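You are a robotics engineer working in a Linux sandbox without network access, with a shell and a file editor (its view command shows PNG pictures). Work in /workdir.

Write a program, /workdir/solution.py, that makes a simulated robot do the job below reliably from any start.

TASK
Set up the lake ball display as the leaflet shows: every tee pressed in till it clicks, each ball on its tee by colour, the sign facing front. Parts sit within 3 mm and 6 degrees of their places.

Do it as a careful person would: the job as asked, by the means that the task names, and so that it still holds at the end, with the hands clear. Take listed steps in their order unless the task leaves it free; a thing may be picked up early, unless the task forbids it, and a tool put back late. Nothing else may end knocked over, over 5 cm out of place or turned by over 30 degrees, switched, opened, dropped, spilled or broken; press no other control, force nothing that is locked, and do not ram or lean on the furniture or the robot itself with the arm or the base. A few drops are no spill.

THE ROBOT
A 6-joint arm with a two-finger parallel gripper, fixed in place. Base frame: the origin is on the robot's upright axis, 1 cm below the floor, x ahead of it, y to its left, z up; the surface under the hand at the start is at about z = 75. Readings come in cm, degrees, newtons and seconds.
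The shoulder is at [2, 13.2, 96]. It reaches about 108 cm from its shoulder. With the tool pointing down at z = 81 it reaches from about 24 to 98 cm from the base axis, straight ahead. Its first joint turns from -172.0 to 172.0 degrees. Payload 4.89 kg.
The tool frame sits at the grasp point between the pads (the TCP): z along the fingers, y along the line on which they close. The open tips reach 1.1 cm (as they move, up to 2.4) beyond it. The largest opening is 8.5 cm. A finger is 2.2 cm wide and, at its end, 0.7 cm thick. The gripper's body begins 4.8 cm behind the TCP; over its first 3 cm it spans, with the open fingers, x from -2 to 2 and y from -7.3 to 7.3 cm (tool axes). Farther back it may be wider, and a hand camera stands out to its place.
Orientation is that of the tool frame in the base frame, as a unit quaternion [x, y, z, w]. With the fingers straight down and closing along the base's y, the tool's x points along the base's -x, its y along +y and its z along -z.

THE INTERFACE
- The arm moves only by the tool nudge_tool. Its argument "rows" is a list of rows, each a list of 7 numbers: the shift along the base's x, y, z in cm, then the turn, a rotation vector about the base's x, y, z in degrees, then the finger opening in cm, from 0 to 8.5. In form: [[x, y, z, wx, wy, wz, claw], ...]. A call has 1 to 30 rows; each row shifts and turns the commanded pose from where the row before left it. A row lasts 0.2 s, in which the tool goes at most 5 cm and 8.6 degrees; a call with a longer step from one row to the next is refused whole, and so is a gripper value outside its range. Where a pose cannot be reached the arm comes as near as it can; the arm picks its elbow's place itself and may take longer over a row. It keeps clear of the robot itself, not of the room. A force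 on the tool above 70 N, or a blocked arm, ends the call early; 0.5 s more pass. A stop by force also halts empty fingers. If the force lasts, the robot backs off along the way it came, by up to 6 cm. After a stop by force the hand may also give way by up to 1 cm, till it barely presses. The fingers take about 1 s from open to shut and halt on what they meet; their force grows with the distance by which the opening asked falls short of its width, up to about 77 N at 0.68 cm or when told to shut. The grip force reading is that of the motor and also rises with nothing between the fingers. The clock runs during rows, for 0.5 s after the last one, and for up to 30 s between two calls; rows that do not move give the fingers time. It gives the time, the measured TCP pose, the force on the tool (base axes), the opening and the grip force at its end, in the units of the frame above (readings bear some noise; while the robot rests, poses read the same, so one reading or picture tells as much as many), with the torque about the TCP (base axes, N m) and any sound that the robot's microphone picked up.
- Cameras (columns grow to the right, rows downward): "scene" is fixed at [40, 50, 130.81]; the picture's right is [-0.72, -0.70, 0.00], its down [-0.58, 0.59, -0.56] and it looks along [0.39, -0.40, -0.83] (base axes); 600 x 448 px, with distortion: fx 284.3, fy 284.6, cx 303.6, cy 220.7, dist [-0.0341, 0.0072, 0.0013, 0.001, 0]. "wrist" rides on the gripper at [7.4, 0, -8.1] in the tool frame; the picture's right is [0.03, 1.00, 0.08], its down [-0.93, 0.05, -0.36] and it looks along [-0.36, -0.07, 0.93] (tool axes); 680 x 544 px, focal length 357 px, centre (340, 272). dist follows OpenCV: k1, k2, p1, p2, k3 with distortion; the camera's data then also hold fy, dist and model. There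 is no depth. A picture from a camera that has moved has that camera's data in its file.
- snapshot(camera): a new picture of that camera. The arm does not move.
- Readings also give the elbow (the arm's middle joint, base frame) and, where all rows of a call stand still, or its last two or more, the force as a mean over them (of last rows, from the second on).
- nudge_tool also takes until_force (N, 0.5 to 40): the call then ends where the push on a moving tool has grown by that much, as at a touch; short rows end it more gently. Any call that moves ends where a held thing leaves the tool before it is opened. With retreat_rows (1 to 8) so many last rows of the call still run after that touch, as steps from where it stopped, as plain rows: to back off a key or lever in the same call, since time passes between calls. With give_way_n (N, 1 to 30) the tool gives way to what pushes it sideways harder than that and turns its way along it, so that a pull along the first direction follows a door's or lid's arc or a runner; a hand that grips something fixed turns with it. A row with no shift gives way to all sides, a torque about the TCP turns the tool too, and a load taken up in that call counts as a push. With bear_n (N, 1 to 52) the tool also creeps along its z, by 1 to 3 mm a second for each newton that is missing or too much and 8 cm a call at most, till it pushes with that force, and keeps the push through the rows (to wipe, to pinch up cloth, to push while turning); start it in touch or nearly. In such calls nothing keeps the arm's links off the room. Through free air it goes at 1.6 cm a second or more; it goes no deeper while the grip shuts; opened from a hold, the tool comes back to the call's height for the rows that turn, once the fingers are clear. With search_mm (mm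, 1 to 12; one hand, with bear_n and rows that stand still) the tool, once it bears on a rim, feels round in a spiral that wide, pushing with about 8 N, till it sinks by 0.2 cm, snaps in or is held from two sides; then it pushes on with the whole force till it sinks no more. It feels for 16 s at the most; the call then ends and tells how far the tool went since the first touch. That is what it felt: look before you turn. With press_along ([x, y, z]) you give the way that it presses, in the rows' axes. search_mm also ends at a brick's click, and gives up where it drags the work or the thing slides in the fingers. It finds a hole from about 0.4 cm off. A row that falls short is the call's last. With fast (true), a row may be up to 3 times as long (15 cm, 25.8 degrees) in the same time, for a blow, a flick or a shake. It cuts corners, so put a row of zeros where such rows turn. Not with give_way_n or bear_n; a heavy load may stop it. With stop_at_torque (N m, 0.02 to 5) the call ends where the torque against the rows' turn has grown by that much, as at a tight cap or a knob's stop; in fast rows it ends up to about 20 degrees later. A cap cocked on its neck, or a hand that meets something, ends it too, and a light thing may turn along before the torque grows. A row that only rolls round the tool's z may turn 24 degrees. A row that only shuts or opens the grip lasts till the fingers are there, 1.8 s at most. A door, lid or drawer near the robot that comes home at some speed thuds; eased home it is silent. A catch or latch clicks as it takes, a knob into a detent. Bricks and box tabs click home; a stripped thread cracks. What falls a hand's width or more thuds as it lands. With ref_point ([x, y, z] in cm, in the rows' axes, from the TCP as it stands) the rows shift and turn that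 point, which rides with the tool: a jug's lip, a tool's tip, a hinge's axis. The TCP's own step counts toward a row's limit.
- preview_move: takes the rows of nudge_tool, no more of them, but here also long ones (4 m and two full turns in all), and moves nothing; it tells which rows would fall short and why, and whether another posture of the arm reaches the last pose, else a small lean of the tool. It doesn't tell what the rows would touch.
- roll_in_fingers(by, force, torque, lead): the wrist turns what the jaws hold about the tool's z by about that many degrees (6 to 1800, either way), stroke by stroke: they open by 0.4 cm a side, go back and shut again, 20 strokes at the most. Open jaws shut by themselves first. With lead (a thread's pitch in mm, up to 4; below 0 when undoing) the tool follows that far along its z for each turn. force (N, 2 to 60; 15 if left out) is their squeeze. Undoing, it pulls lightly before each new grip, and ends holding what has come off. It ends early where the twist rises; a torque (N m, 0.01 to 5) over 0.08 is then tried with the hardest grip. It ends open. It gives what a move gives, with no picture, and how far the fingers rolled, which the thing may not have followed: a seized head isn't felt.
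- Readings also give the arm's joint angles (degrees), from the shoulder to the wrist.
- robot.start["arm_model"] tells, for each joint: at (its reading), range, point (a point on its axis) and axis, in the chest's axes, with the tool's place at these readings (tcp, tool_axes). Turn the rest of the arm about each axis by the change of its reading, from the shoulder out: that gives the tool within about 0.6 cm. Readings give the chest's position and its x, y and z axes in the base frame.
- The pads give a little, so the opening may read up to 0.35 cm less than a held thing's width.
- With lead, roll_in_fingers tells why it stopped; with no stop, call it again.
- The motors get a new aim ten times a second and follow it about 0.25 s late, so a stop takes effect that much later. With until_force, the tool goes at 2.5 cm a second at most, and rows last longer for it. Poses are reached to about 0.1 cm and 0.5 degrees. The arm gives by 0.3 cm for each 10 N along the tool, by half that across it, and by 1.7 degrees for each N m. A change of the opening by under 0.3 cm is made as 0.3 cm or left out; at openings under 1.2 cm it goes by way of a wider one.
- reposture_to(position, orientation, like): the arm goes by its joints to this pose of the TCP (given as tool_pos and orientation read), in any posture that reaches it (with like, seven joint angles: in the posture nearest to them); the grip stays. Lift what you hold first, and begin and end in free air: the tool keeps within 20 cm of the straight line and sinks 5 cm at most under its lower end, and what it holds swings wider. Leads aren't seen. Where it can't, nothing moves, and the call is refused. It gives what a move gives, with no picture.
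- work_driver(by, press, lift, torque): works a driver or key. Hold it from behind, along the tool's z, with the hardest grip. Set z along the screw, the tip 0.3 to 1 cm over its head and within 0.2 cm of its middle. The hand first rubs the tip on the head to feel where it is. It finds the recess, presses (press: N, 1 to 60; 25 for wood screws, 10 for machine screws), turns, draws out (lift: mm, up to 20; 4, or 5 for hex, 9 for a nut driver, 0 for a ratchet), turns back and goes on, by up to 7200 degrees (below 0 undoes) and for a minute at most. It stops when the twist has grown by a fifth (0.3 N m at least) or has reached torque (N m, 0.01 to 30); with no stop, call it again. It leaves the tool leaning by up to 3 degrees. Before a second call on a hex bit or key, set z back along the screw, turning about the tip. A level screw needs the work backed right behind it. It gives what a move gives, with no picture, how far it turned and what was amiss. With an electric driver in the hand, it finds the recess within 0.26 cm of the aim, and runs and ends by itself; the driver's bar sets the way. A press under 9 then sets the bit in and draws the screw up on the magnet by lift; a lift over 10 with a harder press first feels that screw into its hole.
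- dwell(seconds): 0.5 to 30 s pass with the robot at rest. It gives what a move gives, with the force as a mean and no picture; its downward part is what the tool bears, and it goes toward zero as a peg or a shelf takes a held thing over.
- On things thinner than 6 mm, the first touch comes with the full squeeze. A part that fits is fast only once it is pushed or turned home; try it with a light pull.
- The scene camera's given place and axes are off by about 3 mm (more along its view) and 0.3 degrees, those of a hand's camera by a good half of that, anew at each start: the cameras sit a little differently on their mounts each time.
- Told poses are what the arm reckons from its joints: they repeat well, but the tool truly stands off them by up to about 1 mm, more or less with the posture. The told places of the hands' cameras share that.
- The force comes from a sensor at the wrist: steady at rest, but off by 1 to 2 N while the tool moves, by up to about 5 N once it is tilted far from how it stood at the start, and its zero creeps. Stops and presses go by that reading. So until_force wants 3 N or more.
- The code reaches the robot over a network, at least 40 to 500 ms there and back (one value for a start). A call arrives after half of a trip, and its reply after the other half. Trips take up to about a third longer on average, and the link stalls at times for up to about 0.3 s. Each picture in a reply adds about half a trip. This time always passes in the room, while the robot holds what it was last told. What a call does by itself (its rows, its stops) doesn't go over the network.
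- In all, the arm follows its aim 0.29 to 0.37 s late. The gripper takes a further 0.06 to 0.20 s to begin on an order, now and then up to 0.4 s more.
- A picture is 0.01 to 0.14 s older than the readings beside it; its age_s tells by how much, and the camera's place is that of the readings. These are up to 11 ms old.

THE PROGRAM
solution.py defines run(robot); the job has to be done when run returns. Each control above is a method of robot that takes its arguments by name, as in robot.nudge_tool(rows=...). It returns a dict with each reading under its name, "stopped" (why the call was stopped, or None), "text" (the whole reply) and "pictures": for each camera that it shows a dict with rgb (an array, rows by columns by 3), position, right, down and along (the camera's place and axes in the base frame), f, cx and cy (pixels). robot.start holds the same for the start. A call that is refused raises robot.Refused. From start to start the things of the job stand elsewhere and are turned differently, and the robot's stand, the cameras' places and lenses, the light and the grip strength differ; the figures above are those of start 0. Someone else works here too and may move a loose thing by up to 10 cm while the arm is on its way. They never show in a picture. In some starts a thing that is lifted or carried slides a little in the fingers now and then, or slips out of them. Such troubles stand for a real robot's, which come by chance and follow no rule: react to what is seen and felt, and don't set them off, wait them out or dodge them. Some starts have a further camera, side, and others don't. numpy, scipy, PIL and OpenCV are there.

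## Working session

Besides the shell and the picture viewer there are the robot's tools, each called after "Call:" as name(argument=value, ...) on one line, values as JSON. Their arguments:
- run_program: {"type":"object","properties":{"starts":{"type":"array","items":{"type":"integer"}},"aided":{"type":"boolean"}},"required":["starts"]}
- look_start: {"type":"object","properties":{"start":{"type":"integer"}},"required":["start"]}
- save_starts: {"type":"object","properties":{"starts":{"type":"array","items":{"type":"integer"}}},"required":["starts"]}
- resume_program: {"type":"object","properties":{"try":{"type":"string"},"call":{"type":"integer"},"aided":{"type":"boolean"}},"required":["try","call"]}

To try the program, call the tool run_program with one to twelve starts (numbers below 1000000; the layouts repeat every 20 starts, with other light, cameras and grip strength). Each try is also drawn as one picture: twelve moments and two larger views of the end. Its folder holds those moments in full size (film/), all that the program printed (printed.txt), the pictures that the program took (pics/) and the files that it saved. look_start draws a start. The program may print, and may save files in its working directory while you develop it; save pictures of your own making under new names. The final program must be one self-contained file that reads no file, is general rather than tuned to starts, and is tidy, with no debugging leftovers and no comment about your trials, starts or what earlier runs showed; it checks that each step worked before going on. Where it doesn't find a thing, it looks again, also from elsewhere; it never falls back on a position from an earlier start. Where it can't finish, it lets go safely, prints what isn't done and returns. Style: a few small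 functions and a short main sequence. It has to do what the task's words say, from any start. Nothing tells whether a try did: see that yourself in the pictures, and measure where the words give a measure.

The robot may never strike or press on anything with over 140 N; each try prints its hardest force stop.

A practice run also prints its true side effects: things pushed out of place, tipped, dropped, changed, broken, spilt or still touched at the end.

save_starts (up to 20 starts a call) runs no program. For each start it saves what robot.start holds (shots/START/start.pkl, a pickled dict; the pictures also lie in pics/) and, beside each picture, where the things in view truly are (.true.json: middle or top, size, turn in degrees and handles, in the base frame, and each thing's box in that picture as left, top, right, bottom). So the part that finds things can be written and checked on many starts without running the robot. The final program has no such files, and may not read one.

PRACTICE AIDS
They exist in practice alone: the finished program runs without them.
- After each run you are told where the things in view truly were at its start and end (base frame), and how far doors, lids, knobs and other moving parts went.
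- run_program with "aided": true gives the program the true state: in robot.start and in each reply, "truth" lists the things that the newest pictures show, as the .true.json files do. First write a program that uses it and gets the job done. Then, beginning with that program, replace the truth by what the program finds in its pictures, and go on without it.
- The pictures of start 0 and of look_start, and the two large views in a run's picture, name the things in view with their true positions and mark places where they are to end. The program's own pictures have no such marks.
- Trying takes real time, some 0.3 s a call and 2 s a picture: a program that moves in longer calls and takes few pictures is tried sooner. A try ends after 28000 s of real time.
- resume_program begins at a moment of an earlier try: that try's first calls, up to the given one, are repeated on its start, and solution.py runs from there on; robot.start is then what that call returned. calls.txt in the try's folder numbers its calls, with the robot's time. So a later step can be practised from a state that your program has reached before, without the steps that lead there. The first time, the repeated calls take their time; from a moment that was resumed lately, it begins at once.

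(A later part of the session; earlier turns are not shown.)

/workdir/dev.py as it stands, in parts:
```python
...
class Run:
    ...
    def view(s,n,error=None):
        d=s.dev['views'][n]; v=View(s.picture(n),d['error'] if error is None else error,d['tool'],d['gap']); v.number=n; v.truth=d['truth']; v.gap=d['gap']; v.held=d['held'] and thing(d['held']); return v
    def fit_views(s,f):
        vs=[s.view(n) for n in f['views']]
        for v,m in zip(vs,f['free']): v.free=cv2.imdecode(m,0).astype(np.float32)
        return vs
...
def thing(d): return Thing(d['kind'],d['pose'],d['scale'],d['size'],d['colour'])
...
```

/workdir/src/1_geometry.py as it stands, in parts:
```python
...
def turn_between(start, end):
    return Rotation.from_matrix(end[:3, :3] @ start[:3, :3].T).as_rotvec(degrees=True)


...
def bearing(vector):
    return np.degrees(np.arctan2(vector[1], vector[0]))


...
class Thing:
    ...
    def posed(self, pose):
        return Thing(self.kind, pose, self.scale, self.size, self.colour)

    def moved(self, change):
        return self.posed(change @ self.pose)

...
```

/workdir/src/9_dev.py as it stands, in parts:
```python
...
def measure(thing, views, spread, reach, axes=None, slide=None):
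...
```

Call:
run_program(starts=[412,413,414,415,416,417,418,419,420,421,425,426], aided=true)

```text
start 412: the program ran to its end; ended at 721 s after 362 calls; force stops 0; side effects: none; picture: runs/023_start412/film.png
truly, at the start (base frame, cm): display base middle [54.5, -2.2, 76.5], turned -74.0 degrees; long step middle [73.8, 6.2, 75.7], turned 99.0 degrees; tall step middle [36.8, -7.0, 76.7], turned 48.0 degrees; sample ball middle [60.0, 31.1, 77.3], turned -90.0 degrees; sample ball middle [65.8, 24.1, 77.3], turned -70.0 degrees; sample ball middle [58.8, 18.2, 77.3], turned -51.0 degrees; sample ball middle [59.4, 24.7, 77.3], turned -21.0 degrees; sample ball middle [65.2, 17.6, 77.3], turned 4.0 degrees; sample ball middle [66.4, 30.5, 77.3], turned 30.0 degrees; sign post middle [67.7, -28.3, 75.4], turned -129.0 degrees; sign post middle [39.8, -42.3, 75.4], turned -128.0 degrees; price sign middle [37.6, -25.1, 76.1], turned -15.0 degrees; castle tee middle [40.0, 32.8, 76.9], turned 20.0 degrees; castle tee middle [38.2, 29.4, 76.9], turned 26.0 degrees; castle tee middle [36.4, 25.9, 76.9], turned 53.0 degrees; castle tee middle [43.6, 31.0, 76.9], turned 175.0 degrees
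truly, at the end (base frame, cm): display base middle [54.5, -2.2, 76.5], turned -73.0 degrees; long step middle [52.9, -2.7, 77.9], turned 106.0 degrees; tall step middle [58.0, -1.2, 78.9], turned 107.0 degrees; sample ball middle [50.0, -11.3, 81.1], turned -97.0 degrees; sample ball middle [47.9, -4.2, 81.1], turned -84.0 degrees; sample ball middle [45.7, 2.9, 81.1], turned -93.0 degrees; sample ball middle [54.0, -6.2, 83.1], turned -21.0 degrees; sample ball middle [51.9, 0.8, 83.1], turned -24.0 degrees; sample ball middle [58.0, -1.2, 85.2], turned 2.0 degrees; sign post middle [59.8, 7.6, 82.5], turned -74.0 degrees; sign post middle [64.3, -7.5, 82.5], turned 106.0 degrees; price sign middle [62.1, 0.1, 89.9], turned -73.0 degrees; castle tee middle [58.0, -1.2, 81.4], turned 9.0 degrees; ball board middle [62.6, 24.4, 75.2], turned -95.0 degrees; sign rest middle [37.7, -25.5, 75.2], turned -44.0 degrees; tee block middle [40.0, 28.4, 75.6], turned -117.0 degrees
The display is set up.

start 413: the program ran to its end; ended at 806 s after 363 calls; force stops 0; side effects: none; picture: runs/023_start413/film.png
truly, at the start (base frame, cm): display base middle [61.3, 19.8, 75.1], turned 176.0 degrees; long step middle [76.3, -29.9, 74.2], turned 157.0 degrees; tall step middle [67.0, -4.0, 75.3], turned 109.0 degrees; sample ball middle [61.4, 56.2, 76.0], turned -94.0 degrees; sample ball middle [67.6, 49.5, 76.0], turned -68.0 degrees; sample ball middle [60.8, 43.4, 76.0], turned -42.0 degrees; sample ball middle [61.1, 49.8, 76.0], turned -18.0 degrees; sample ball middle [67.3, 43.0, 76.0], turned 8.0 degrees; sample ball middle [67.9, 55.9, 76.0], turned 32.0 degrees; sign post middle [66.8, -11.2, 74.0], turned -72.0 degrees; sign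 post middle [74.8, -16.6, 74.0], turned -97.0 degrees; price sign middle [53.6, -9.7, 74.6], turned -70.0 degrees; castle tee middle [45.0, 52.4, 73.8], turned 65.0 degrees; castle tee middle [40.6, 42.5, 75.5], turned -172.0 degrees; castle tee middle [41.0, 38.5, 75.5], turned 96.0 degrees; castle tee middle [44.5, 46.8, 75.5], turned 2.0 degrees
truly, at the end (base frame, cm): display base middle [61.3, 19.8, 75.1], turned 176.0 degrees; long step middle [61.4, 21.5, 76.5], turned 177.0 degrees; tall step middle [61.1, 16.0, 77.6], turned 176.0 degrees; sample ball middle [61.4, 56.2, 76.0], turned -94.0 degrees; sample ball middle [67.6, 49.5, 76.0], turned -68.0 degrees; sample ball middle [60.8, 43.4, 76.0], turned -42.0 degrees; sample ball middle [61.1, 49.8, 76.0], turned -18.0 degrees; sample ball middle [67.3, 43.0, 76.0], turned 8.0 degrees; sample ball middle [67.9, 55.9, 76.0], turned 32.0 degrees; sign post middle [69.2, 11.1, 81.3], turned -3.0 degrees; sign post middle [52.7, 12.1, 81.2], turned -4.0 degrees; price sign middle [60.2, 11.0, 83.5], turned -180.0 degrees; castle tee middle [69.4, 26.4, 75.9], turned 58.0 degrees; castle tee middle [61.1, 16.0, 80.1], turned 156.0 degrees; castle tee middle [65.2, 21.3, 78.0], turned 18.0 degrees; castle tee middle [57.6, 21.7, 78.0], turned -16.0 degrees
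Not done: sign 1 is not in place; ball 1 is not in place; ball 2 is not in place; ball 3 is not in place; ball 4 is not in place; ball 5 is not in place; ball 6 is not in place; stopped because it is not to be seen

start 414: the program ran to its end; ended at 684 s after 319 calls; force stops 0; side effects: none; picture: runs/023_start414/film.png
truly, at the start (base frame, cm): display base middle [64.3, 19.0, 75.9], turned -91.0 degrees; long step middle [74.6, -6.7, 75.1], turned -90.0 degrees; tall step middle [46.9, 13.2, 76.1], turned 55.0 degrees; sample ball middle [64.9, 52.5, 76.8], turned -100.0 degrees; sample ball middle [70.2, 44.8, 76.8], turned -76.0 degrees; sample ball middle [62.5, 39.5, 76.8], turned -51.0 degrees; sample ball middle [63.7, 46.0, 76.8], turned -26.0 degrees; sample ball middle [69.0, 38.3, 76.8], turned 0.0 degrees; sample ball middle [71.4, 51.3, 76.8], turned 25.0 degrees; sign post middle [70.7, -20.7, 74.8], turned -86.0 degrees; sign post middle [73.2, -28.0, 74.8], turned -80.0 degrees; price sign middle [50.0, -8.7, 75.5], turned -117.0 degrees; castle tee middle [46.9, 52.4, 76.3], turned -152.0 degrees; castle tee middle [46.3, 48.4, 76.3], turned 110.0 degrees; castle tee middle [45.7, 44.5, 76.3], turned -6.0 degrees; castle tee middle [51.1, 51.8, 76.3], turned -62.0 degrees
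truly, at the end (base frame, cm): display base middle [64.3, 19.0, 75.9], turned -91.0 degrees; long step middle [62.5, 19.0, 77.4], turned -91.0 degrees; tall step middle [68.1, 18.9, 78.4], turned 89.0 degrees; sample ball middle [57.0, 11.4, 80.7], turned -116.0 degrees; sample ball middle [57.2, 26.8, 80.7], turned -151.0 degrees; sample ball middle [57.1, 19.1, 80.7], turned -51.0 degrees; sample ball middle [62.5, 15.2, 82.8], turned -41.0 degrees; sample ball middle [62.6, 22.8, 82.8], turned -51.0 degrees; sample ball middle [68.1, 18.9, 84.9], turned -6.0 degrees; sign post middle [72.4, 10.8, 82.1], turned 89.0 degrees; sign post middle [72.6, 27.0, 82.1], turned 89.0 degrees; price sign middle [72.5, 18.9, 89.8], turned -91.0 degrees; castle tee middle [57.1, 19.1, 76.7], turned 50.0 degrees; castle tee middle [57.0, 11.4, 76.7], turned -37.0 degrees; castle tee middle [62.5, 15.2, 78.8], turned -93.0 degrees; castle tee middle [62.6, 22.8, 78.8], turned -45.0 degrees
The display is set up.

start 415: the program ran to its end; ended at 652 s after 325 calls; force stops 0; side effects: none; picture: runs/023_start415/film.png
truly, at the start (base frame, cm): display base middle [65.3, 21.1, 74.9], turned -71.0 degrees; long step middle [65.9, -9.2, 74.1], turned 155.0 degrees; tall step middle [57.4, 0.6, 75.1], turned 2.0 degrees; sample ball middle [68.5, 56.6, 75.7], turned -112.0 degrees; sample ball middle [72.1, 48.0, 75.7], turned -88.0 degrees; sample ball middle [63.5, 44.6, 75.7], turned -64.0 degrees; sample ball middle [66.0, 50.6, 75.7], turned -38.0 degrees; sample ball middle [69.6, 42.0, 75.7], turned -13.0 degrees; sample ball middle [74.6, 54.0, 75.7], turned 13.0 degrees; sign post middle [57.3, -17.7, 73.8], turned -95.0 degrees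; sign post middle [64.1, -23.1, 73.8], turned -108.0 degrees; price sign middle [41.9, -6.5, 74.6], turned 39.0 degrees; castle tee middle [49.3, 55.4, 75.4], turned 44.0 degrees; castle tee middle [46.6, 52.5, 75.4], turned -132.0 degrees; castle tee middle [44.0, 49.6, 75.4], turned 152.0 degrees; castle tee middle [52.3, 52.6, 75.4], turned 31.0 degrees
truly, at the end (base frame, cm): display base middle [65.4, 21.1, 74.9], turned -71.0 degrees; long step middle [63.8, 20.6, 76.3], turned 109.0 degrees; tall step middle [68.9, 22.4, 77.4], turned -71.0 degrees; sample ball middle [61.2, 11.7, 79.6], turned -123.0 degrees; sample ball middle [58.8, 18.8, 79.6], turned -98.0 degrees; sample ball middle [56.3, 25.9, 79.6], turned -135.0 degrees; sample ball middle [65.0, 17.0, 81.7], turned -20.0 degrees; sample ball middle [62.6, 24.1, 81.7], turned -42.0 degrees; sample ball middle [68.9, 22.4, 83.7], turned -74.0 degrees; sign post middle [75.6, 16.2, 81.0], turned 109.0 degrees; sign post middle [70.4, 31.3, 81.0], turned 109.0 degrees; price sign middle [73.1, 23.7, 88.5], turned -71.0 degrees; castle tee middle [65.0, 17.0, 77.8], turned -27.0 degrees; castle tee middle [68.9, 22.4, 79.9], turned -174.0 degrees; castle tee middle [58.8, 18.8, 75.7], turned -10.0 degrees; castle tee middle [61.2, 11.7, 75.7], turned -35.0 degrees
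The display is set up.

start 416: the program ran to its end; ended at 779 s after 343 calls; force stops 0; side effects: none; picture: runs/023_start416/film.png
truly, at the start (base frame, cm): display base middle [55.7, 3.6, 75.5], turned -87.0 degrees; long step middle [66.9, -25.6, 74.6], turned -21.0 degrees; tall step middle [54.1, -17.3, 75.7], turned -82.0 degrees; sample ball middle [65.5, 41.0, 76.4], turned -89.0 degrees; sample ball middle [72.2, 34.5, 76.4], turned -64.0 degrees; sample ball middle [65.7, 27.8, 76.4], turned -39.0 degrees; sample ball middle [65.6, 34.4, 76.4], turned -14.0 degrees; sample ball middle [72.3, 27.9, 76.4], turned 11.0 degrees; sample ball middle [72.1, 41.1, 76.4], turned 36.0 degrees; sign post middle [58.7, -34.1, 74.3], turned -104.0 degrees; sign post middle [53.7, -44.1, 74.3], turned -130.0 degrees; price sign middle [41.5, -24.2, 75.0], turned -116.0 degrees; castle tee middle [47.4, 37.1, 76.0], turned -88.0 degrees; castle tee middle [49.0, 33.3, 76.0], turned 17.0 degrees; castle tee middle [50.6, 29.4, 76.0], turned 28.0 degrees; castle tee middle [51.4, 38.8, 76.0], turned -117.0 degrees
truly, at the end (base frame, cm): display base middle [55.7, 3.6, 75.5], turned -87.0 degrees; long step middle [54.0, 3.5, 77.0], turned -87.0 degrees; tall step middle [59.7, 3.8, 78.1], turned -86.0 degrees; sample ball middle [48.7, -4.8, 80.5], turned -116.0 degrees; sample ball middle [48.3, 3.1, 80.5], turned -74.0 degrees; sample ball middle [47.8, 11.1, 80.5], turned -127.0 degrees; sample ball middle [54.2, -0.5, 82.7], turned -101.0 degrees; sample ball middle [53.7, 7.4, 82.7], turned -1.0 degrees; sample ball middle [59.7, 3.8, 84.9], turned 54.0 degrees; sign post middle [63.8, 12.5, 81.9], turned 94.0 degrees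; sign post middle [64.8, -4.4, 81.9], turned 93.0 degrees; price sign middle [64.2, 3.9, 90.0], turned -87.0 degrees; castle tee middle [54.2, -0.5, 78.6], turned -131.0 degrees; castle tee middle [48.3, 3.1, 76.4], turned -50.0 degrees; castle tee middle [47.8, 11.1, 76.4], turned -159.0 degrees; castle tee middle [53.7, 7.4, 78.6], turned -144.0 degrees
The display is set up.

start 417: the program ran to its end; ended at 638 s after 337 calls; force stops 0; side effects: none; picture: runs/023_start417/film.png
truly, at the start (base frame, cm): display base middle [52.7, 29.6, 76.7], turned 9.0 degrees; long step middle [49.9, 1.5, 75.9], turned 82.0 degrees; tall step middle [46.8, -23.8, 77.0], turned 77.0 degrees; sample ball middle [38.4, 57.3, 77.6], turned -71.0 degrees; sample ball middle [46.8, 53.2, 77.6], turned -46.0 degrees; sample ball middle [42.7, 44.8, 77.6], turned -21.0 degrees; sample ball middle [40.5, 51.0, 77.6], turned 4.0 degrees; sample ball middle [48.9, 47.0, 77.6], turned 29.0 degrees; sample ball middle [44.6, 59.4, 77.6], turned 54.0 degrees; sign post middle [65.7, 0.7, 75.6], turned -98.0 degrees; sign post middle [69.5, -6.6, 75.6], turned -89.0 degrees; price sign middle [38.7, -2.8, 76.5], turned -76.0 degrees; castle tee middle [25.4, 44.2, 77.2], turned 157.0 degrees; castle tee middle [25.0, 40.3, 77.2], turned 152.0 degrees; castle tee middle [24.7, 36.3, 77.2], turned -95.0 degrees; castle tee middle [29.5, 43.8, 77.2], turned -81.0 degrees
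truly, at the end (base frame, cm): display base middle [52.7, 29.6, 76.7], turned 9.0 degrees; long step middle [53.0, 27.9, 78.2], turned -171.0 degrees; tall step middle [52.1, 33.3, 79.2], turned -171.0 degrees; sample ball middle [61.3, 23.8, 81.5], turned -91.0 degrees; sample ball middle [53.8, 22.6, 81.5], turned -67.0 degrees; sample ball middle [46.4, 21.4, 81.5], turned -103.0 degrees; sample ball middle [49.2, 27.3, 83.5], turned -62.0 degrees; sample ball middle [56.7, 28.5, 83.5], turned 7.0 degrees; sample ball middle [52.1, 33.3, 85.6], turned 4.0 degrees; sign post middle [59.3, 38.8, 82.8], turned -171.0 degrees; sign post middle [43.5, 36.3, 82.8], turned -171.0 degrees; price sign middle [51.6, 37.5, 90.4], turned 9.0 degrees; castle tee middle [49.2, 27.3, 79.6], turned 107.0 degrees; castle tee middle [52.1, 33.3, 81.7], turned 131.0 degrees; castle tee middle [56.7, 28.5, 79.6], turned -131.0 degrees; castle tee middle [46.4, 21.4, 77.6], turned -101.0 degrees
The display is set up.

start 418: the program ran to its end; ended at 722 s after 346 calls; force stops 0; side effects: none; picture: runs/023_start418/film.png
truly, at the start (base frame, cm): display base middle [57.5, 16.2, 75.8], turned -11.0 degrees; long step middle [69.0, -19.1, 75.0], turned 103.0 degrees; tall step middle [37.5, -12.4, 76.1], turned -119.0 degrees; sample ball middle [76.8, 44.9, 76.7], turned -103.0 degrees; sample ball middle [81.8, 37.0, 76.7], turned -78.0 degrees; sample ball middle [73.8, 32.0, 76.7], turned -53.0 degrees; sample ball middle [75.3, 38.5, 76.7], turned -28.0 degrees; sample ball middle [80.3, 30.5, 76.7], turned -3.0 degrees; sample ball middle [83.3, 43.4, 76.7], turned 22.0 degrees; sign post middle [45.4, -27.1, 74.8], turned -99.0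 degrees; sign post middle [59.8, -36.8, 74.8], turned -94.0 degrees; price sign middle [51.5, -13.6, 75.5], turned -110.0 degrees; castle tee middle [64.6, 44.3, 76.3], turned -141.0 degrees; castle tee middle [62.0, 41.4, 76.3], turned 12.0 degrees; castle tee middle [59.3, 38.5, 76.3], turned 32.0 degrees; castle tee middle [67.7, 41.5, 76.3], turned 157.0 degrees
truly, at the end (base frame, cm): display base middle [57.6, 16.2, 75.8], turned -11.0 degrees; long step middle [57.2, 14.6, 77.3], turned 168.0 degrees; tall step middle [58.3, 19.9, 78.3], turned -11.0 degrees; sample ball middle [63.5, 7.8, 80.6], turned -116.0 degrees; sample ball middle [56.1, 9.3, 80.6], turned -90.0 degrees; sample ball middle [48.8, 10.8, 80.6], turned -110.0 degrees; sample ball middle [60.9, 13.8, 82.7], turned -36.0 degrees; sample ball middle [53.5, 15.3, 82.7], turned -61.0 degrees; sample ball middle [58.3, 19.9, 84.7], turned -50.0 degrees; sign post middle [67.0, 22.6, 82.0], turned -11.0 degrees; sign post middle [51.3, 25.8, 82.0], turned -12.0 degrees; price sign middle [59.1, 24.2, 89.6], turned -11.0 degrees; castle tee middle [53.5, 15.3, 78.8], turned -153.0 degrees; castle tee middle [60.9, 13.8, 78.8], turned 1.0 degrees; castle tee middle [58.3, 19.9, 80.8], turned 146.0 degrees; castle tee middle [48.8, 10.8, 76.7], turned 111.0 degrees
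The display is set up.

start 419: the program ran to its end; ended at 808 s after 414 calls; force stops 0; side effects: none; picture: runs/023_start419/film.png
truly, at the start (base frame, cm): display base middle [60.7, 17.1, 74.9], turned -78.0 degrees; long step middle [67.1, -3.7, 74.1], turned 1.0 degrees; tall step middle [51.2, -33.8, 75.2], turned 105.0 degrees; sample ball middle [67.8, 57.6, 75.8], turned -84.0 degrees; sample ball middle [75.0, 51.8, 75.8], turned -59.0 degrees; sample ball middle [69.2, 44.5, 75.8], turned -34.0 degrees; sample ball middle [68.5, 51.1, 75.8], turned -9.0 degrees; sample ball middle [75.7, 45.2, 75.8], turned 16.0 degrees; sample ball middle [74.3, 58.3, 75.8], turned 41.0 degrees; sign post middle [60.7, -12.6, 73.9], turned -101.0 degrees; sign post middle [64.6, -24.9, 73.9], turned -80.0 degrees; price sign middle [46.3, -10.6, 74.6], turned 72.0 degrees; castle tee middle [54.1, 48.1, 75.4], turned -90.0 degrees; castle tee middle [54.1, 44.2, 75.4], turned -174.0 degrees; castle tee middle [54.1, 40.3, 75.4], turned 46.0 degrees; castle tee middle [58.2, 48.1, 75.4], turned -19.0 degrees
truly, at the end (base frame, cm): display base middle [60.8, 17.2, 74.9], turned -78.0 degrees; long step middle [59.1, 16.8, 76.4], turned 102.0 degrees; tall step middle [64.5, 17.9, 77.4], turned 102.0 degrees; sample ball middle [55.5, 8.5, 79.6], turned -85.0 degrees; sample ball middle [54.0, 15.8, 79.6], turned -61.0 degrees; sample ball middle [52.5, 23.0, 79.6], turned -101.0 degrees; sample ball middle [59.9, 13.2, 81.6], turned -25.0 degrees; sample ball middle [58.4, 20.5, 81.6], turned -32.0 degrees; sample ball middle [64.5, 17.9, 83.7], turned 6.0 degrees; sign post middle [70.2, 11.0, 81.0], turned 102.0 degrees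; sign post middle [67.0, 26.5, 81.0], turned 102.0 degrees; price sign middle [68.6, 18.7, 88.4], turned -78.0 degrees; castle tee middle [55.5, 8.5, 75.8], turned 178.0 degrees; castle tee middle [59.9, 13.2, 77.8], turned 154.0 degrees; castle tee middle [64.5, 17.9, 79.9], turned 16.0 degrees; castle tee middle [58.4, 20.5, 77.8], turned 24.0 degrees
The display is set up.

start 420: the program ran to its end; ended at 700 s after 334 calls; force stops 0; side effects: none; picture: runs/023_start420/film.png
truly, at the start (base frame, cm): display base middle [69.7, 15.9, 76.8], turned -115.0 degrees; long step middle [76.9, -13.7, 76.0], turned -141.0 degrees; tall step middle [64.7, -4.4, 77.1], turned 168.0 degrees; sample ball middle [70.6, 51.1, 77.7], turned -64.0 degrees; sample ball middle [79.4, 48.1, 77.7], turned -39.0 degrees; sample ball middle [76.4, 39.2, 77.7], turned -14.0 degrees; sample ball middle [73.5, 45.2, 77.7], turned 11.0 degrees; sample ball middle [82.4, 42.2, 77.7], turned 36.0 degrees; sample ball middle [76.5, 54.0, 77.7], turned 61.0 degrees; sign post middle [55.6, -20.7, 75.7], turned -126.0 degrees; sign post middle [74.8, -32.7, 75.7], turned -63.0 degrees; price sign middle [47.9, -3.4, 76.5], turned 59.0 degrees; castle tee middle [56.2, 51.5, 77.3], turned -64.0 degrees; castle tee middle [55.9, 47.6, 77.3], turned -95.0 degrees; castle tee middle [55.6, 43.6, 77.3], turned 147.0 degrees; castle tee middle [60.4, 51.2, 77.3], turned 4.0 degrees
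truly, at the end (base frame, cm): display base middle [69.7, 15.9, 76.8], turned -115.0 degrees; long step middle [68.2, 16.6, 78.3], turned -115.0 degrees; tall step middle [73.2, 14.3, 79.4], turned -115.0 degrees; sample ball middle [63.3, 18.9, 81.6], turned -73.0 degrees; sample ball middle [60.1, 12.1, 81.6], turned -43.0 degrees; sample ball middle [66.6, 25.8, 81.6], turned -70.0 degrees; sample ball middle [69.9, 20.1, 83.7], turned -14.0 degrees; sample ball middle [66.6, 13.2, 83.7], turned 32.0 degrees; sample ball middle [73.2, 14.3, 85.8], turned -33.0 degrees; sign post middle [73.7, 5.1, 83.0], turned 65.0 degrees; sign post middle [80.6, 19.7, 83.0], turned 65.0 degrees; price sign middle [77.2, 12.5, 90.7], turned -115.0 degrees; castle tee middle [60.1, 12.1, 77.7], turned -103.0 degrees; castle tee middle [66.6, 13.2, 79.8], turned 47.0 degrees; castle tee middle [69.9, 20.1, 79.8], turned -23.0 degrees; castle tee middle [63.3, 18.9, 77.7], turned -83.0 degrees
The display is set up.

start 421: the program ran to its end; ended at 689 s after 330 calls; force stops 0; side effects: none; picture: runs/023_start421/film.png
truly, at the start (base frame, cm): display base middle [47.5, 12.1, 75.8], turned -4.0 degrees; long step middle [59.6, -14.7, 75.0], turned -139.0 degrees; tall step middle [28.8, -11.6, 76.0], turned -127.0 degrees; sample ball middle [55.0, 47.2, 76.7], turned -101.0 degrees; sample ball middle [60.2, 39.5, 76.7], turned -76.0 degrees; sample ball middle [52.6, 34.2, 76.7], turned -51.0 degrees; sample ball middle [53.8, 40.7, 76.7], turned -26.0 degrees; sample ball middle [59.0, 33.0, 76.7], turned -1.0 degrees; sample ball middle [61.5, 45.9, 76.7], turned 24.0 degrees; sign post middle [51.6, -27.4, 74.7], turned -76.0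 degrees; sign post middle [48.5, -34.2, 74.7], turned -83.0 degrees; price sign middle [41.2, -13.1, 75.3], turned -73.0 degrees; castle tee middle [39.2, 44.3, 76.3], turned -135.0 degrees; castle tee middle [36.3, 41.4, 76.3], turned 140.0 degrees; castle tee middle [33.4, 38.5, 76.3], turned -135.0 degrees; castle tee middle [42.2, 41.2, 76.3], turned 115.0 degrees
truly, at the end (base frame, cm): display base middle [47.5, 12.2, 75.8], turned -4.0 degrees; long step middle [47.4, 10.4, 77.3], turned 176.0 degrees; tall step middle [47.8, 16.1, 78.4], turned 176.0 degrees; sample ball middle [54.8, 4.3, 80.7], turned -134.0 degrees; sample ball middle [47.0, 4.8, 80.7], turned -110.0 degrees; sample ball middle [39.2, 5.4, 80.7], turned -130.0 degrees; sample ball middle [51.3, 10.1, 82.9], turned -30.0 degrees; sample ball middle [43.5, 10.7, 82.9], turned -48.0 degrees; sample ball middle [47.8, 16.1, 85.0], turned -11.0 degrees; sign post middle [39.8, 21.1, 82.1], turned -4.0 degrees; sign post middle [56.4, 20.0, 82.1], turned -5.0 degrees; price sign middle [48.2, 20.5, 90.0], turned -4.0 degrees; leaflet middle [76.0, 16.9, 87.2], turned -99.0 degrees; sign rest middle [40.7, -12.9, 74.5], turned -63.0 degrees; tee block middle [37.8, 39.9, 74.9], turned -135.0 degrees; ball board middle [57.0, 40.1, 74.5], turned -101.0 degrees
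truly, parts that move: cash box lid turns from 0 (shut) to 105 (open) degrees: -0 at the start, -0 to -0 on the way, -0 at the end
The display is set up.

start 425: the program ran to its end; ended at 741 s after 368 calls; force stops 0; side effects: none; picture: runs/023_start425/film.png
truly, at the start (base frame, cm): display base middle [53.1, 18.5, 76.3], turned -73.0 degrees; long step middle [56.2, -11.1, 75.5], turned -160.0 degrees; tall step middle [33.9, 17.2, 76.6], turned 138.0 degrees; sample ball middle [47.1, 55.5, 77.2], turned -92.0 degrees; sample ball middle [53.4, 48.6, 77.2], turned -67.0 degrees; sample ball middle [46.6, 42.3, 77.2], turned -42.0 degrees; sample ball middle [46.8, 48.9, 77.2], turned -17.0 degrees; sample ball middle [53.2, 42.0, 77.2], turned 8.0 degrees; sample ball middle [53.7, 55.2, 77.2], turned 33.0 degrees; sign post middle [58.3, -22.7, 75.2], turned -79.0 degrees; sign post middle [42.8, -27.6, 75.2], turned -84.0 degrees; price sign middle [36.4, -4.7, 75.9], turned 81.0 degrees; castle tee middle [32.7, 50.7, 76.8], turned 151.0 degrees; castle tee middle [30.6, 47.4, 76.8], turned 162.0 degrees; castle tee middle [28.4, 44.1, 76.8], turned -123.0 degrees; castle tee middle [36.2, 48.5, 76.8], turned 20.0 degrees
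truly, at the end (base frame, cm): display base middle [53.1, 18.5, 76.3], turned -73.0 degrees; long step middle [51.5, 18.0, 77.8], turned -73.0 degrees; tall step middle [56.7, 19.6, 78.8], turned 107.0 degrees; sample ball middle [48.5, 9.3, 81.1], turned -121.0 degrees; sample ball middle [46.4, 16.5, 81.1], turned -80.0 degrees; sample ball middle [44.2, 23.7, 81.1], turned -116.0 degrees; sample ball middle [52.6, 14.4, 83.2], turned -15.0 degrees; sample ball middle [50.4, 21.6, 83.2], turned -35.0 degrees; sample ball middle [56.7, 19.6, 85.2], turned 4.0 degrees; sign post middle [63.2, 13.2, 82.5], turned 107.0 degrees; sign post middle [58.6, 28.5, 82.5], turned 107.0 degrees; price sign middle [60.9, 20.9, 90.1], turned -73.0 degrees; castle tee middle [52.6, 14.4, 79.3], turned 96.0 degrees; castle tee middle [56.7, 19.6, 81.3], turned -166.0 degrees; castle tee middle [44.2, 23.7, 77.2], turned 66.0 degrees; castle tee middle [50.4, 21.6, 79.3], turned -142.0 degrees
The display is set up.

start 426: the program ran to its end; ended at 679 s after 330 calls; force stops 0; side effects: none; picture: runs/023_start426/film.png
truly, at the start (base frame, cm): display base middle [54.1, 22.8, 76.3], turned -81.0 degrees; long step middle [63.0, -1.6, 75.4], turned -83.0 degrees; tall step middle [70.6, 8.0, 76.5], turned -99.0 degrees; sample ball middle [60.8, 56.3, 77.2], turned -88.0 degrees; sample ball middle [67.6, 49.9, 77.2], turned -63.0 degrees; sample ball middle [61.2, 43.1, 77.2], turned -38.0 degrees; sample ball middle [61.0, 49.7, 77.2], turned -13.0 degrees; sample ball middle [67.8, 43.3, 77.2], turned 12.0 degrees; sample ball middle [67.4, 56.5, 77.2], turned 37.0 degrees; sign post middle [63.3, -17.0, 75.1], turned -91.0 degrees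; sign post middle [74.8, -25.0, 75.1], turned -56.0 degrees; price sign middle [48.5, -4.8, 75.8], turned 56.0 degrees; castle tee middle [46.7, 54.0, 76.8], turned 115.0 degrees; castle tee middle [45.8, 49.9, 76.8], turned 47.0 degrees; castle tee middle [44.8, 45.8, 76.8], turned -103.0 degrees; castle tee middle [51.0, 53.0, 76.8], turned 84.0 degrees
truly, at the end (base frame, cm): display base middle [54.1, 22.8, 76.3], turned -81.0 degrees; long step middle [52.3, 22.5, 77.8], turned -81.0 degrees; tall step middle [58.1, 23.4, 78.9], turned -81.0 degrees; sample ball middle [45.5, 29.5, 81.3], turned -155.0 degrees; sample ball middle [48.0, 13.7, 81.3], turned -69.0 degrees; sample ball middle [46.7, 21.6, 81.3], turned -59.0 degrees; sample ball middle [51.7, 26.5, 83.5], turned -65.0 degrees; sample ball middle [52.9, 18.6, 83.5], turned 81.0 degrees; sample ball middle [58.1, 23.4, 85.7], turned -75.0 degrees; sign post middle [64.0, 15.7, 82.8], turned 99.0 degrees; sign post middle [61.3, 32.5, 82.8], turned 99.0 degrees; price sign middle [62.6, 24.1, 90.8], turned -81.0 degrees; castle tee middle [48.0, 13.7, 77.2], turned 3.0 degrees; castle tee middle [58.1, 23.4, 81.6], turned 9.0 degrees; castle tee middle [45.5, 29.5, 77.2], turned -124.0 degrees; castle tee middle [52.9, 18.6, 79.4], turned 45.0 degrees
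The display is set up.
```

```bash
cd /workdir && python rep.py 023; grep -n "grip sign" runs/023_start413/log.txt; awk '/grip sign/{f=1} f' runs/023_start413/log.txt | head -40
```

```text
023_start412 grip 60 lo1 ta1 te1/46 te1/39 te1/26 te5/39 te1/38 te1/48 po1 po1 si3cc ba1 ba1 ba1 ba1 ba1 ba1 [362] cpu 31.05
     [118] relook 0.62 [-0.04  0.1   0.  ] 0.0 te
     [244] in hand 0.6 [-0.02 -0.    0.28] [-0.02 -0.19  0.14] 0.31 si
023_start413 grip 43 lo1 ta1 te1/24 te1/25 te1/26 te1/24 te1/24 te1/26 po1 po2 si3c [363] cpu 104.94
     [245] check ('sign', 0) [(0.2, ([-0.16,0.46, -0.04]))]
     [251] check ('sign', 0) [(0.24, ([-0.43,0.16, -0.])), (0.14, ([ 0.01,0.18, -0.01])), (0.17, ([0.38, 0.17, 0.05]))]
     [251] SETBACK fit ('sign', 0) it is not in its place
     [267] SETBACK fit ('sign', 0) it is not to be seen
     [283] SETBACK fit ('sign', 0) it is not to be seen
     [299] SETBACK fit ('sign', 0) it is not to be seen
     [315] SETBACK fit ('sign', 0) it is not to be seen
     [331] SETBACK fit ('sign', 0) it is not to be seen
     [347] SETBACK fit ('sign', 0) it is not to be seen
     [363] SETBACK fit ('sign', 0) it is not to be seen
023_start414 grip 37 lo1 ta1 te1/22 te1/25 te1/23 te1/24 te1/27 te1/28 po1 po1 si1c ba1 ba1 ba1 ba1 ba1 ba1 [319] cpu 28.66
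023_start415 grip 55 lo1 ta1 te1/25 te1/26 te1/25 te1/24 te1/25 te1/27 po1 po1 si1c ba1 ba1 ba1 ba1 ba1 ba1 [325] cpu 30.14
023_start416 grip 31 lo1 ta1 te1/39 te1/38 te1/39 te1/41 te1/27 te2/39 po2 po3 si1c ba1 ba1 ba1 ba1 ba1 ba1 [343] cpu 32.31
023_start417 grip 55 lo1 ta2 te1/27 te1/25 te1/26 te1/40 te1/37 te1/23 po1 po4 si1c ba1 ba1 ba1 ba1 ba1 ba1 [337] cpu 30.75
023_start418 grip 27 lo1 ta1 te1/26 te1/27 te1/26 te1/26 te1/27 te1/26 po1 po10 si1c ba1 ba1 ba1 ba1 ba1 ba1 [346] cpu 32.01
023_start419 grip 53 lo1 ta1 te10/38 te1/46 te1/36 te1/38 te1/41 te1/37 po0 po10 po1 si1c ba1 ba1 ba1 ba1 ba1 ba1 [414] cpu 48.12
     [60] in hand 0.82 [0.03 0.02 0.98] [-0.01 -0.02  0.  ] 0.98 te
     [221] SETBACK fit ('post', 0) it is no longer where it was
     [390] in hand 0.8 [-0.03  0.03 -0.33] [0. 0. 0.] 0.33 ba
023_start420 grip 32 lo1 ta1 te1/35 te1/37 te1/36 te1/34 te1/36 te2/37 po1 po1 si1c ba1 ba1 ba1 ba1 ba1 ba1 [334] cpu 33.4
023_start421 grip 20 lo1 ta1 te1/26 te1/25 te1/24 te1/26 te1/27 te1/37 po1 po1 si3c ba1 ba1 ba1 ba1 ba1 ba1 [330] cpu 32.69
023_start425 grip 38 lo1 ta1 te1/38 te1/49 te1/38 te1/48 te1/50 te1/42 po1 po1 si0 si1c ba1 ba1 ba1 ba1 ba1 ba1 [368] cpu 43.52
     [238] !! stopped in row 6: the held thing left the tool; the commanded pose is now the measured one
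     [238] SETBACK fit ('sign', 0) it slipped out of the fingers
023_start426 grip 66 lo1 ta1 te1/26 te1/40 te1/37 te1/26 te1/48 te1/37 po1 po1 si1c ba1 ba1 ba1 ba1 ba1 ba1 [330] cpu 29.72
     [264] in hand 0.78 [-0.08 -0.05 -0.55] [-0. -0.  0.] 0.55 ba
88:[219] grip sign 12.32 [-2.25 -1.27  0.  ] [ 0.26  0.97 -0.  ] [ 52.87  -7.54  75.86  -9.71 101.49  49.35]
[219] grip sign 12.32 [-2.25 -1.27  0.  ] [ 0.26  0.97 -0.  ] [ 52.87  -7.54  75.86  -9.71 101.49  49.35]
[222] relook 1.0 [-0.03 -0.03  0.  ] 0.05
[224] gap 5.32 5.33 [0.2, 0.7, 0.0] 43.2
[228] in hand 0.45 [-0.07 -0.03  0.08] [0.19 0.72 0.14] 0.19
[228] track 0.12 [ 0.    0.07 -0.  ] -0.18 3
[231] touch [-0.03 -0.04  2.16] [-2.1, -2.0, 0.3]
[234] touch [-0.04  0.16  2.19] [-2.3, -1.9, 0.8]
[237] touch [ 0.01 -0.15 -0.05] [-1.9, -1.6, -1.1]
[244] track 0.98 [ 0.02  0.15 -0.02] -0.07 271
[244] centre 0.19 [ 0.19 -0.03 -0.07] 0.09
[245] check ('sign', 0) [(0.2, array([-0.16,  0.46, -0.04]))]
[251] track 0.98 [ 0.01 -0.03 -0.  ] -0.01 363
[251] check ('sign', 0) [(0.24, array([-0.43,  0.16, -0.  ])), (0.14, array([ 0.01,  0.18, -0.01])), (0.17, array([0.38, 0.17, 0.05]))]
[251] SETBACK fit ('sign', 0) it is not in its place
[263] track 0.93 [-0.01 -0.03  0.01] -0.01 369
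[267] track 0.93 [-0.01  0.03  0.01] 0.02 245
[267] stock WYWWYO
[267] SETBACK fit ('sign', 0) it is not to be seen
[279] track 1.0 [ 0.01 -0.01 -0.01] -0.02 323
[283] track 0.93 [-0.01 -0.01  0.  ] 0.02 245
[283] stock WYWWYO
[283] SETBACK fit ('sign', 0) it is not to be seen
[295] track 0.93 [ 0.01  0.   -0.01] -0.0 310
[299] track 0.93 [0.   0.02 0.  ] -0.01 248
[299] stock WYWWYO
[299] SETBACK fit ('sign', 0) it is not to be seen
[311] track 1.0 [ 0.01 -0.02 -0.01] 0.01 309
[315] track 0.94 [-0.    0.01  0.02] 0.01 246
[315] stock WYWWOY
[315] SETBACK fit ('sign', 0) it is not to be seen
[327] track 1.0 [-0.02  0.02 -0.01] 0.02 318
[331] track 0.93 [ 0.01 -0.03  0.  ] -0.04 244
[331] stock WYYWWO
[331] SETBACK fit ('sign', 0) it is not to be seen
[343] track 0.94 [-0.05  0.02 -0.02] -0.04 306
[347] track 0.93 [ 0.04 -0.02 -0.  ] 0.05 248
[347] stock WYWWYO
[347] SETBACK fit ('sign', 0) it is not to be seen
[359] track 1.0 [ 0.03  0.   -0.01] 0.0 324
[363] track 0.92 [-0.02  0.02  0.02] 0.03 247
```

```bash
cd /workdir && sed -n '/^22[3-9] /p;/^23[0-9] /p;/^24[0-2] /p' runs/023_start413/moves.txt | cut -c1-330; python dev.py 023_start413 228 241 244 247
```

```text
223 t 465.9 n 15 [-0.03 -0.02 -5.03] claw 6.83 {'until_force': 6} -> [52.9, -7.56, 75.78] F [0.0, 1.0, -0.3] M [-0.14, -0.03, 0.02] gap 6.89 0.0
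224 t 468.3 n 2 [0. 0. 0.] claw 4.53  -> [52.89, -7.56, 75.8] F [0.2, 0.7, 0.0] M [-0.13, -0.01, 0.02] gap 5.32 43.2
225 t 470.3 n 6 [0. 0. 5.] claw 4.53  -> [52.84, -7.54, 80.81] F [0.0, 0.6, -1.1] M [-0.09, -0.03, 0.0] gap 5.32 42.2
226 t 492.5 n 30 [ 7.53  9.72 14.62] claw 4.53  -> [60.42, 2.22, 95.45] F [-4.2, -4.0, -1.1] M [0.37, -0.18, -0.48] gap 5.32 42.8
227 t 496.4 n 15 [ 2.78 10.43 -2.  ] claw 4.53  -> [63.15, 12.62, 93.48] F [-2.8, -1.5, -2.5] M [-0.2, 0.13, 0.32] gap 5.32 42.8
229 t 498.6 n 5 [ 0.   -0.01 -1.37] claw 4.53 {'until_force': 6} -> [63.17, 12.59, 92.09] F [-2.0, -1.6, -2.1] M [-0.12, 0.11, 0.24] gap 5.32 42.9
230 t 499.6 n 1 [-0.02  0.02  0.  ] claw 4.53  -> [63.17, 12.59, 92.09] F [-2.0, -1.7, -1.9] M [-0.08, 0.1, 0.24] gap 5.32 42.8
231 t 502.5 n 30 [-0.02  0.02 -3.83] claw 4.53 {'until_force': 7} -> [63.12, 12.57, 91.09] F [-2.1, -2.0, 0.3] M [-0.2, 0.37, 0.27] gap 5.32 43.0 stopped in row 11: the force on the tool changed by as much as was asked; the commanded pose now lies on the row's line, as far along as the tool got
232 t 503.5 n 1 [0.   0.   0.72] claw 4.53  -> [63.1, 12.56, 91.78] F [-1.5, -1.5, -3.1] M [-0.26, 0.17, 0.14] gap 5.32 43.4
233 t 504.5 n 1 [0.06 0.21 0.  ] claw 4.53  -> [63.14, 12.8, 91.77] F [-2.1, -2.1, -2.5] M [-0.16, 0.13, 0.2] gap 5.32 43.3
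234 t 506.9 n 29 [ 0.02 -0.03 -3.64] claw 4.53 {'until_force': 7} -> [63.11, 12.77, 91.12] F [-2.3, -1.9, 0.8] M [-0.11, 0.34, 0.27] gap 5.32 43.0 stopped in row 9: the force on the tool changed by as much as was asked; the commanded pose now lies on the row's line, as far along as the tool got
235 t 507.9 n 1 [0.   0.   0.69] claw 4.53  -> [63.16, 12.85, 91.79] F [-2.6, -1.5, -3.4] M [-0.29, 0.17, 0.28] gap 5.32 43.4
236 t 508.8 n 1 [-0.02 -0.4   0.  ] claw 4.53  -> [63.18, 12.46, 91.78] F [-2.0, -1.6, -3.2] M [-0.26, 0.17, 0.23] gap 5.32 43.1
237 t 515.0 n 29 [-0.04 -0.01 -3.65] claw 4.53 {'until_force': 7} -> [63.16, 12.46, 88.88] F [-1.9, -1.6, -1.1] M [-0.12, 0.06, 0.2] gap 5.32 43.5 stopped in row 27: the force on the tool changed by as much as was asked; the commanded pose now lies on the row's line, as far along as the tool got
238 t 516.6 n 2 [0. 0. 0.] claw 6.83  -> [63.16, 12.46, 88.88] F [-2.7, -1.5, -2.4] M [-0.17, 0.11, 0.32] gap 6.93 0.4
239 t 518.2 n 4 [1.61 4.74 0.05] claw 6.83  -> [64.72, 17.15, 88.96] F [-2.4, -2.1, -2.3] M [-0.2, 0.14, 0.23] gap 6.93 0.0
240 t 532.4 n 30 [-10.93   9.33  13.65] claw 6.83  -> [53.83, 26.46, 102.58] F [-0.4, -0.1, 0.1] M [0.0, -0.09, 0.03] gap 6.93 0.0
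241 t 536.0 n 14 [2.16 2.8  0.  ] claw 6.83  -> [55.99, 29.28, 102.61] F [-0.3, 0.8, -0.5] M [-0.14, -0.06, 0.03] gap 6.93 0.0
```

View /workdir/v/a.png

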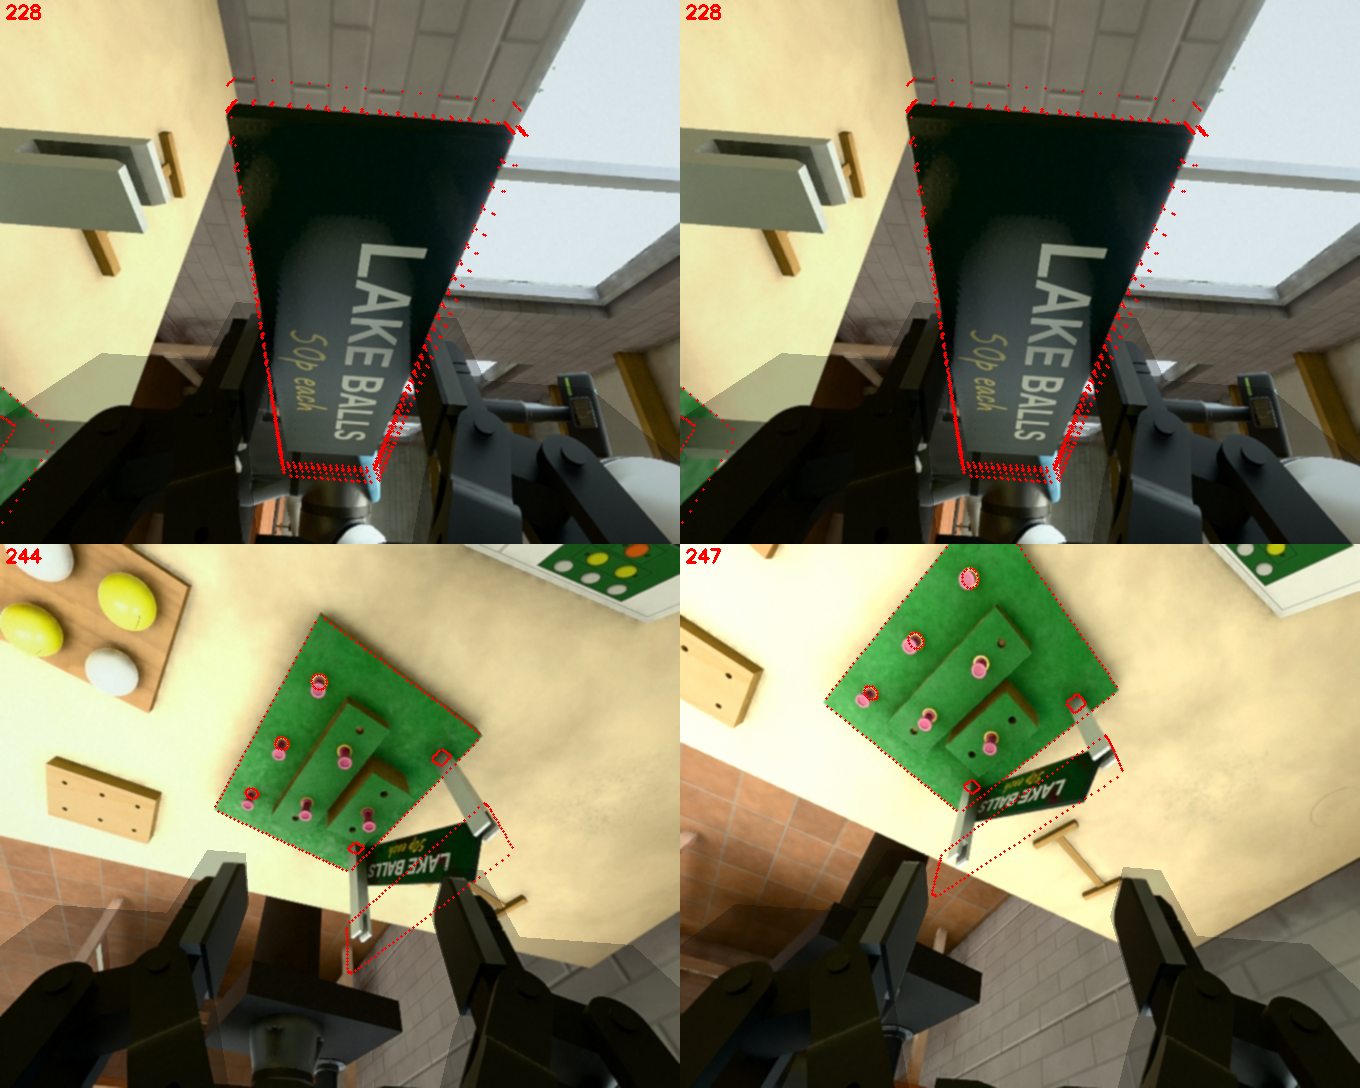

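```bash
cd /workdir && cat th.py; cat > x1.py <<'E'
from dev import *
r=Run('023_start413')
for n in (219,222,228,244):
    n=max(m for m in r.numbers if m<=n)
    v=r.view(n)
    for t in v.truth:
        if 'sign' in t['name'] if 'name' in t else False: print(n,t)
    if v.held: print('held',v.held.moved(v.tool).pose, v.held.pose)
f=[f for f in r.fits if f['held'] and 228 in f['views']]
vs=r.fit_views(f[0]); part=thing(f[0]['thing'])
for tilt in (0.5,2,5):
  for reach in (0.25,0.6):
    pose=part.pose
    for k in range(3):
        pose,q=measure(part.posed(pose),vs,(0.3,0.05,0.3,0.5,tilt,0.5),reach,vs[0].tool,np.zeros(3))
        T=inv(vs[0].tool)
        print(tilt,reach,k,round(q,2),(T@pose-T@part.pose)[:3,3],turn_between(T@part.pose,T@pose), pose[:3,3], bearing(pose[:3,0]))
E
python x1.py; sed -n 80,90p runs/023_start413/log.txt
```

```text
from dev import *
import dev
NAME={'sign':'price sign','post':'sign post','tee':'castle tee','ball':'sample ball','long step':'long step','tall step':'tall step'}
rows={}; out=[]
dev.note=lambda *a: out.append(a)
class A: pass
for d in sorted(sum((glob.glob('runs/%s_*'%a) for a in sys.argv[1:]),[])):
    r=Run(d[5:])
    for n in r.numbers:
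        if not r.dev['views'][n]['held']: continue
        v=r.view(n); a=A(); a.tool=T=v.tool; a.held=v.held; k=v.held.kind; prior=T@v.held.pose
        check_hold(a,v); _,q,dp,dr,mx=out[-1]
        c=[np.array(t['centre']) for t in v.truth if t['name']==NAME[k] and norm(t['centre']-prior[:3,3])<2]
        rows.setdefault(k,[]).append((d[9:],n,q,(c[0]-prior[:3,3])@T[:3,:3] if c else np.full(3,np.nan),dp,dr,round(mx,2)))
for k,R in rows.items():
    A=np.array([x[3] for x in R]);B=np.array([x[4] for x in R]);C=np.array([x[5] for x in R])
    print(k,len(R),'true-prior',np.nanmedian(A,0),np.nanstd(A,0),'meas-prior',np.median(B,0),B.std(0),'rot',np.median(C,0),C.std(0))
    for x in R:
        if norm(x[3])>.27 or x[6]>.25 or x[2]<.55: print('   ',x[0],x[1],round(x[2],2),*x[3:])
219 {'name': 'sign post', 'centre': [68.9, 11.1, 81.2], 'size': [1.5, 1.5, 14.8], 'yaw': -3.0, 'tilt': 0, 'foot_top_z': [73.9, 88.6]}
219 {'name': 'sign post', 'centre': [52.8, 12.1, 81.2], 'size': [1.5, 1.5, 14.8], 'yaw': -4.0, 'tilt': 0, 'foot_top_z': [73.9, 88.6]}
219 {'name': 'price sign', 'centre': [53.6, -9.7, 74.6], 'size': [20.0, 0.6, 5.3], 'yaw': -70.0, 'tilt': 90, 'foot_top_z': [74.3, 74.9]}
222 {'name': 'sign post', 'centre': [68.9, 11.1, 81.2], 'size': [1.5, 1.5, 14.8], 'yaw': -3.0, 'tilt': 0, 'foot_top_z': [73.9, 88.6]}
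222 {'name': 'sign post', 'centre': [52.8, 12.1, 81.2], 'size': [1.5, 1.5, 14.8], 'yaw': -4.0, 'tilt': 0, 'foot_top_z': [73.9, 88.6]}
222 {'name': 'price sign', 'centre': [53.6, -9.7, 74.6], 'size': [20.0, 0.6, 5.3], 'yaw': -70.0, 'tilt': 90, 'foot_top_z': [74.3, 74.9]}
228 {'name': 'sign post', 'centre': [68.9, 11.1, 81.2], 'size': [1.5, 1.5, 14.8], 'yaw': -3.0, 'tilt': 0, 'foot_top_z': [73.9, 88.6]}
228 {'name': 'sign post', 'centre': [52.8, 12.1, 81.2], 'size': [1.5, 1.5, 14.8], 'yaw': -4.0, 'tilt': 0, 'foot_top_z': [73.9, 88.6]}
228 {'name': 'price sign', 'centre': [60.8, 11.1, 93.4], 'size': [20.0, 0.6, 5.3], 'yaw': -180.0, 'tilt': 0, 'foot_top_z': [90.8, 96.1]}
held [[-1.   -0.06  0.   60.84]
 [ 0.06 -1.    0.   11.54]
 [ 0.    0.    1.   93.48]
 [ 0.    0.    0.    1.  ]] [[-0.97  0.26  0.   -1.85]
 [ 0.   -0.    1.    0.  ]
 [ 0.26  0.97  0.    1.75]
 [ 0.    0.    0.    1.  ]]
244 {'name': 'sign post', 'centre': [69.2, 11.1, 81.3], 'size': [1.5, 1.5, 14.8], 'yaw': -3.0, 'tilt': 3, 'foot_top_z': [73.9, 88.7]}
244 {'name': 'sign post', 'centre': [52.7, 12.1, 81.2], 'size': [1.5, 1.5, 14.8], 'yaw': -4.0, 'tilt': 0, 'foot_top_z': [73.9, 88.6]}
244 {'name': 'price sign', 'centre': [60.2, 11.0, 83.5], 'size': [20.0, 0.6, 5.3], 'yaw': -180.0, 'tilt': 36, 'foot_top_z': [75.5, 91.5]}
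0.5 0.25 0 0.38 [-0.11 -0.   -0.  ] [-0.1   0.04 -0.03] [60.74 11.58 93.48] 176.6842160893765
0.5 0.25 1 0.39 [-0.09 -0.01  0.05] [-0.11  0.43  0.03] [60.74 11.52 93.47] 177.0797602622838
0.5 0.25 2 0.42 [-0.07 -0.02  0.12] [-0.08  0.91  0.07] [60.74 11.45 93.47] 177.55459990373808
0.5 0.6 0 0.38 [-0.11 -0.    0.  ] [-0.12  0.07 -0.04] [60.74 11.57 93.48] 176.71224375560826
0.5 0.6 1 0.4 [-0.09 -0.01  0.05] [-0.11  0.44  0.03] [60.74 11.52 93.47] 177.09108246686574
0.5 0.6 2 0.42 [-0.06 -0.02  0.13] [-0.05  0.95  0.08] [60.75 11.44 93.47] 177.60001259518327
2 0.25 0 0.39 [-0.08 -0.01  0.09] [-0.06  0.67 -0.02] [60.74 11.48 93.48] 177.31651952451313
2 0.25 1 0.62 [ 0.03 -0.02  0.47] [0.14 3.16 0.07] [60.72 11.09 93.46] 179.80384538031768
2 0.25 2 0.62 [ 0.03 -0.03  0.47] [0.19 3.18 0.07] [60.72 11.09 93.46] 179.8248760825963
2 0.6 0 0.39 [-0.09 -0.    0.08] [-0.08  0.61 -0.03] [60.74 11.49 93.48] 177.25233857026817
2 0.6 1 0.63 [ 0.03 -0.02  0.47] [0.13 3.15 0.06] [60.72 11.09 93.46] 179.80029843470888
2 0.6 2 0.62 [ 0.03 -0.03  0.47] [0.19 3.17 0.07] [60.72 11.09 93.46] 179.8207920976739
5 0.25 0 0.39 [-0.08  0.    0.12] [-0.12  0.87 -0.05] [60.73 11.45 93.49] 177.51673739128614
5 0.25 1 0.62 [ 0.03 -0.03  0.47] [0.12 3.17 0.08] [60.72 11.09 93.46] 179.82192691823334
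5 0.25 2 0.62 [ 0.03 -0.03  0.47] [0.18 3.18 0.08] [60.72 11.09 93.46] 179.82427969354285
5 0.6 0 0.39 [-0.09 -0.    0.09] [-0.08  0.63 -0.03] [60.73 11.49 93.48] 177.27957870009402
5 0.6 1 0.62 [ 0.03 -0.03  0.47] [0.14 3.17 0.07] [60.72 11.09 93.46] 179.81702302410307
5 0.6 2 0.62 [ 0.03 -0.03  0.47] [0.19 3.18 0.07] [60.72 11.09 93.46] 179.8257833431411
[203] gap 1.52 1.52 [1.2, 1.1, -1.5] 51.5
[206] in hand 0.8 [-0.08  0.02 -0.1 ] [-0.06 -0.05  0.02] 0.13
[206] track 1.0 [-0.01 -0.04 -0.  ] 0.05 56
[209] touch [-0.01  0.02  1.38] [-0.1, 0.4, -0.9]
[212] touch [-0.02  0.12 -0.05] [-1.1, 0.3, 0.3]
[215] check ('post', 1) [(0.7, array([ 0.01, -0.16, -0.  ]))]
[219] lying 0.87 0.87 [ 0.   -0.   -0.01] [ 0.25 -0.15  0.01]
[219] examined sign 1 [53.64 -9.65 74.59] [-0.0]
[219] grip sign 12.32 [-2.25 -1.27  0.  ] [ 0.26  0.97 -0.  ] [ 52.87  -7.54  75.86  -9.71 101.49  49.35]
[222] relook 1.0 [-0.03 -0.03  0.  ] 0.05
[224] gap 5.32 5.33 [0.2, 0.7, 0.0] 43.2
```

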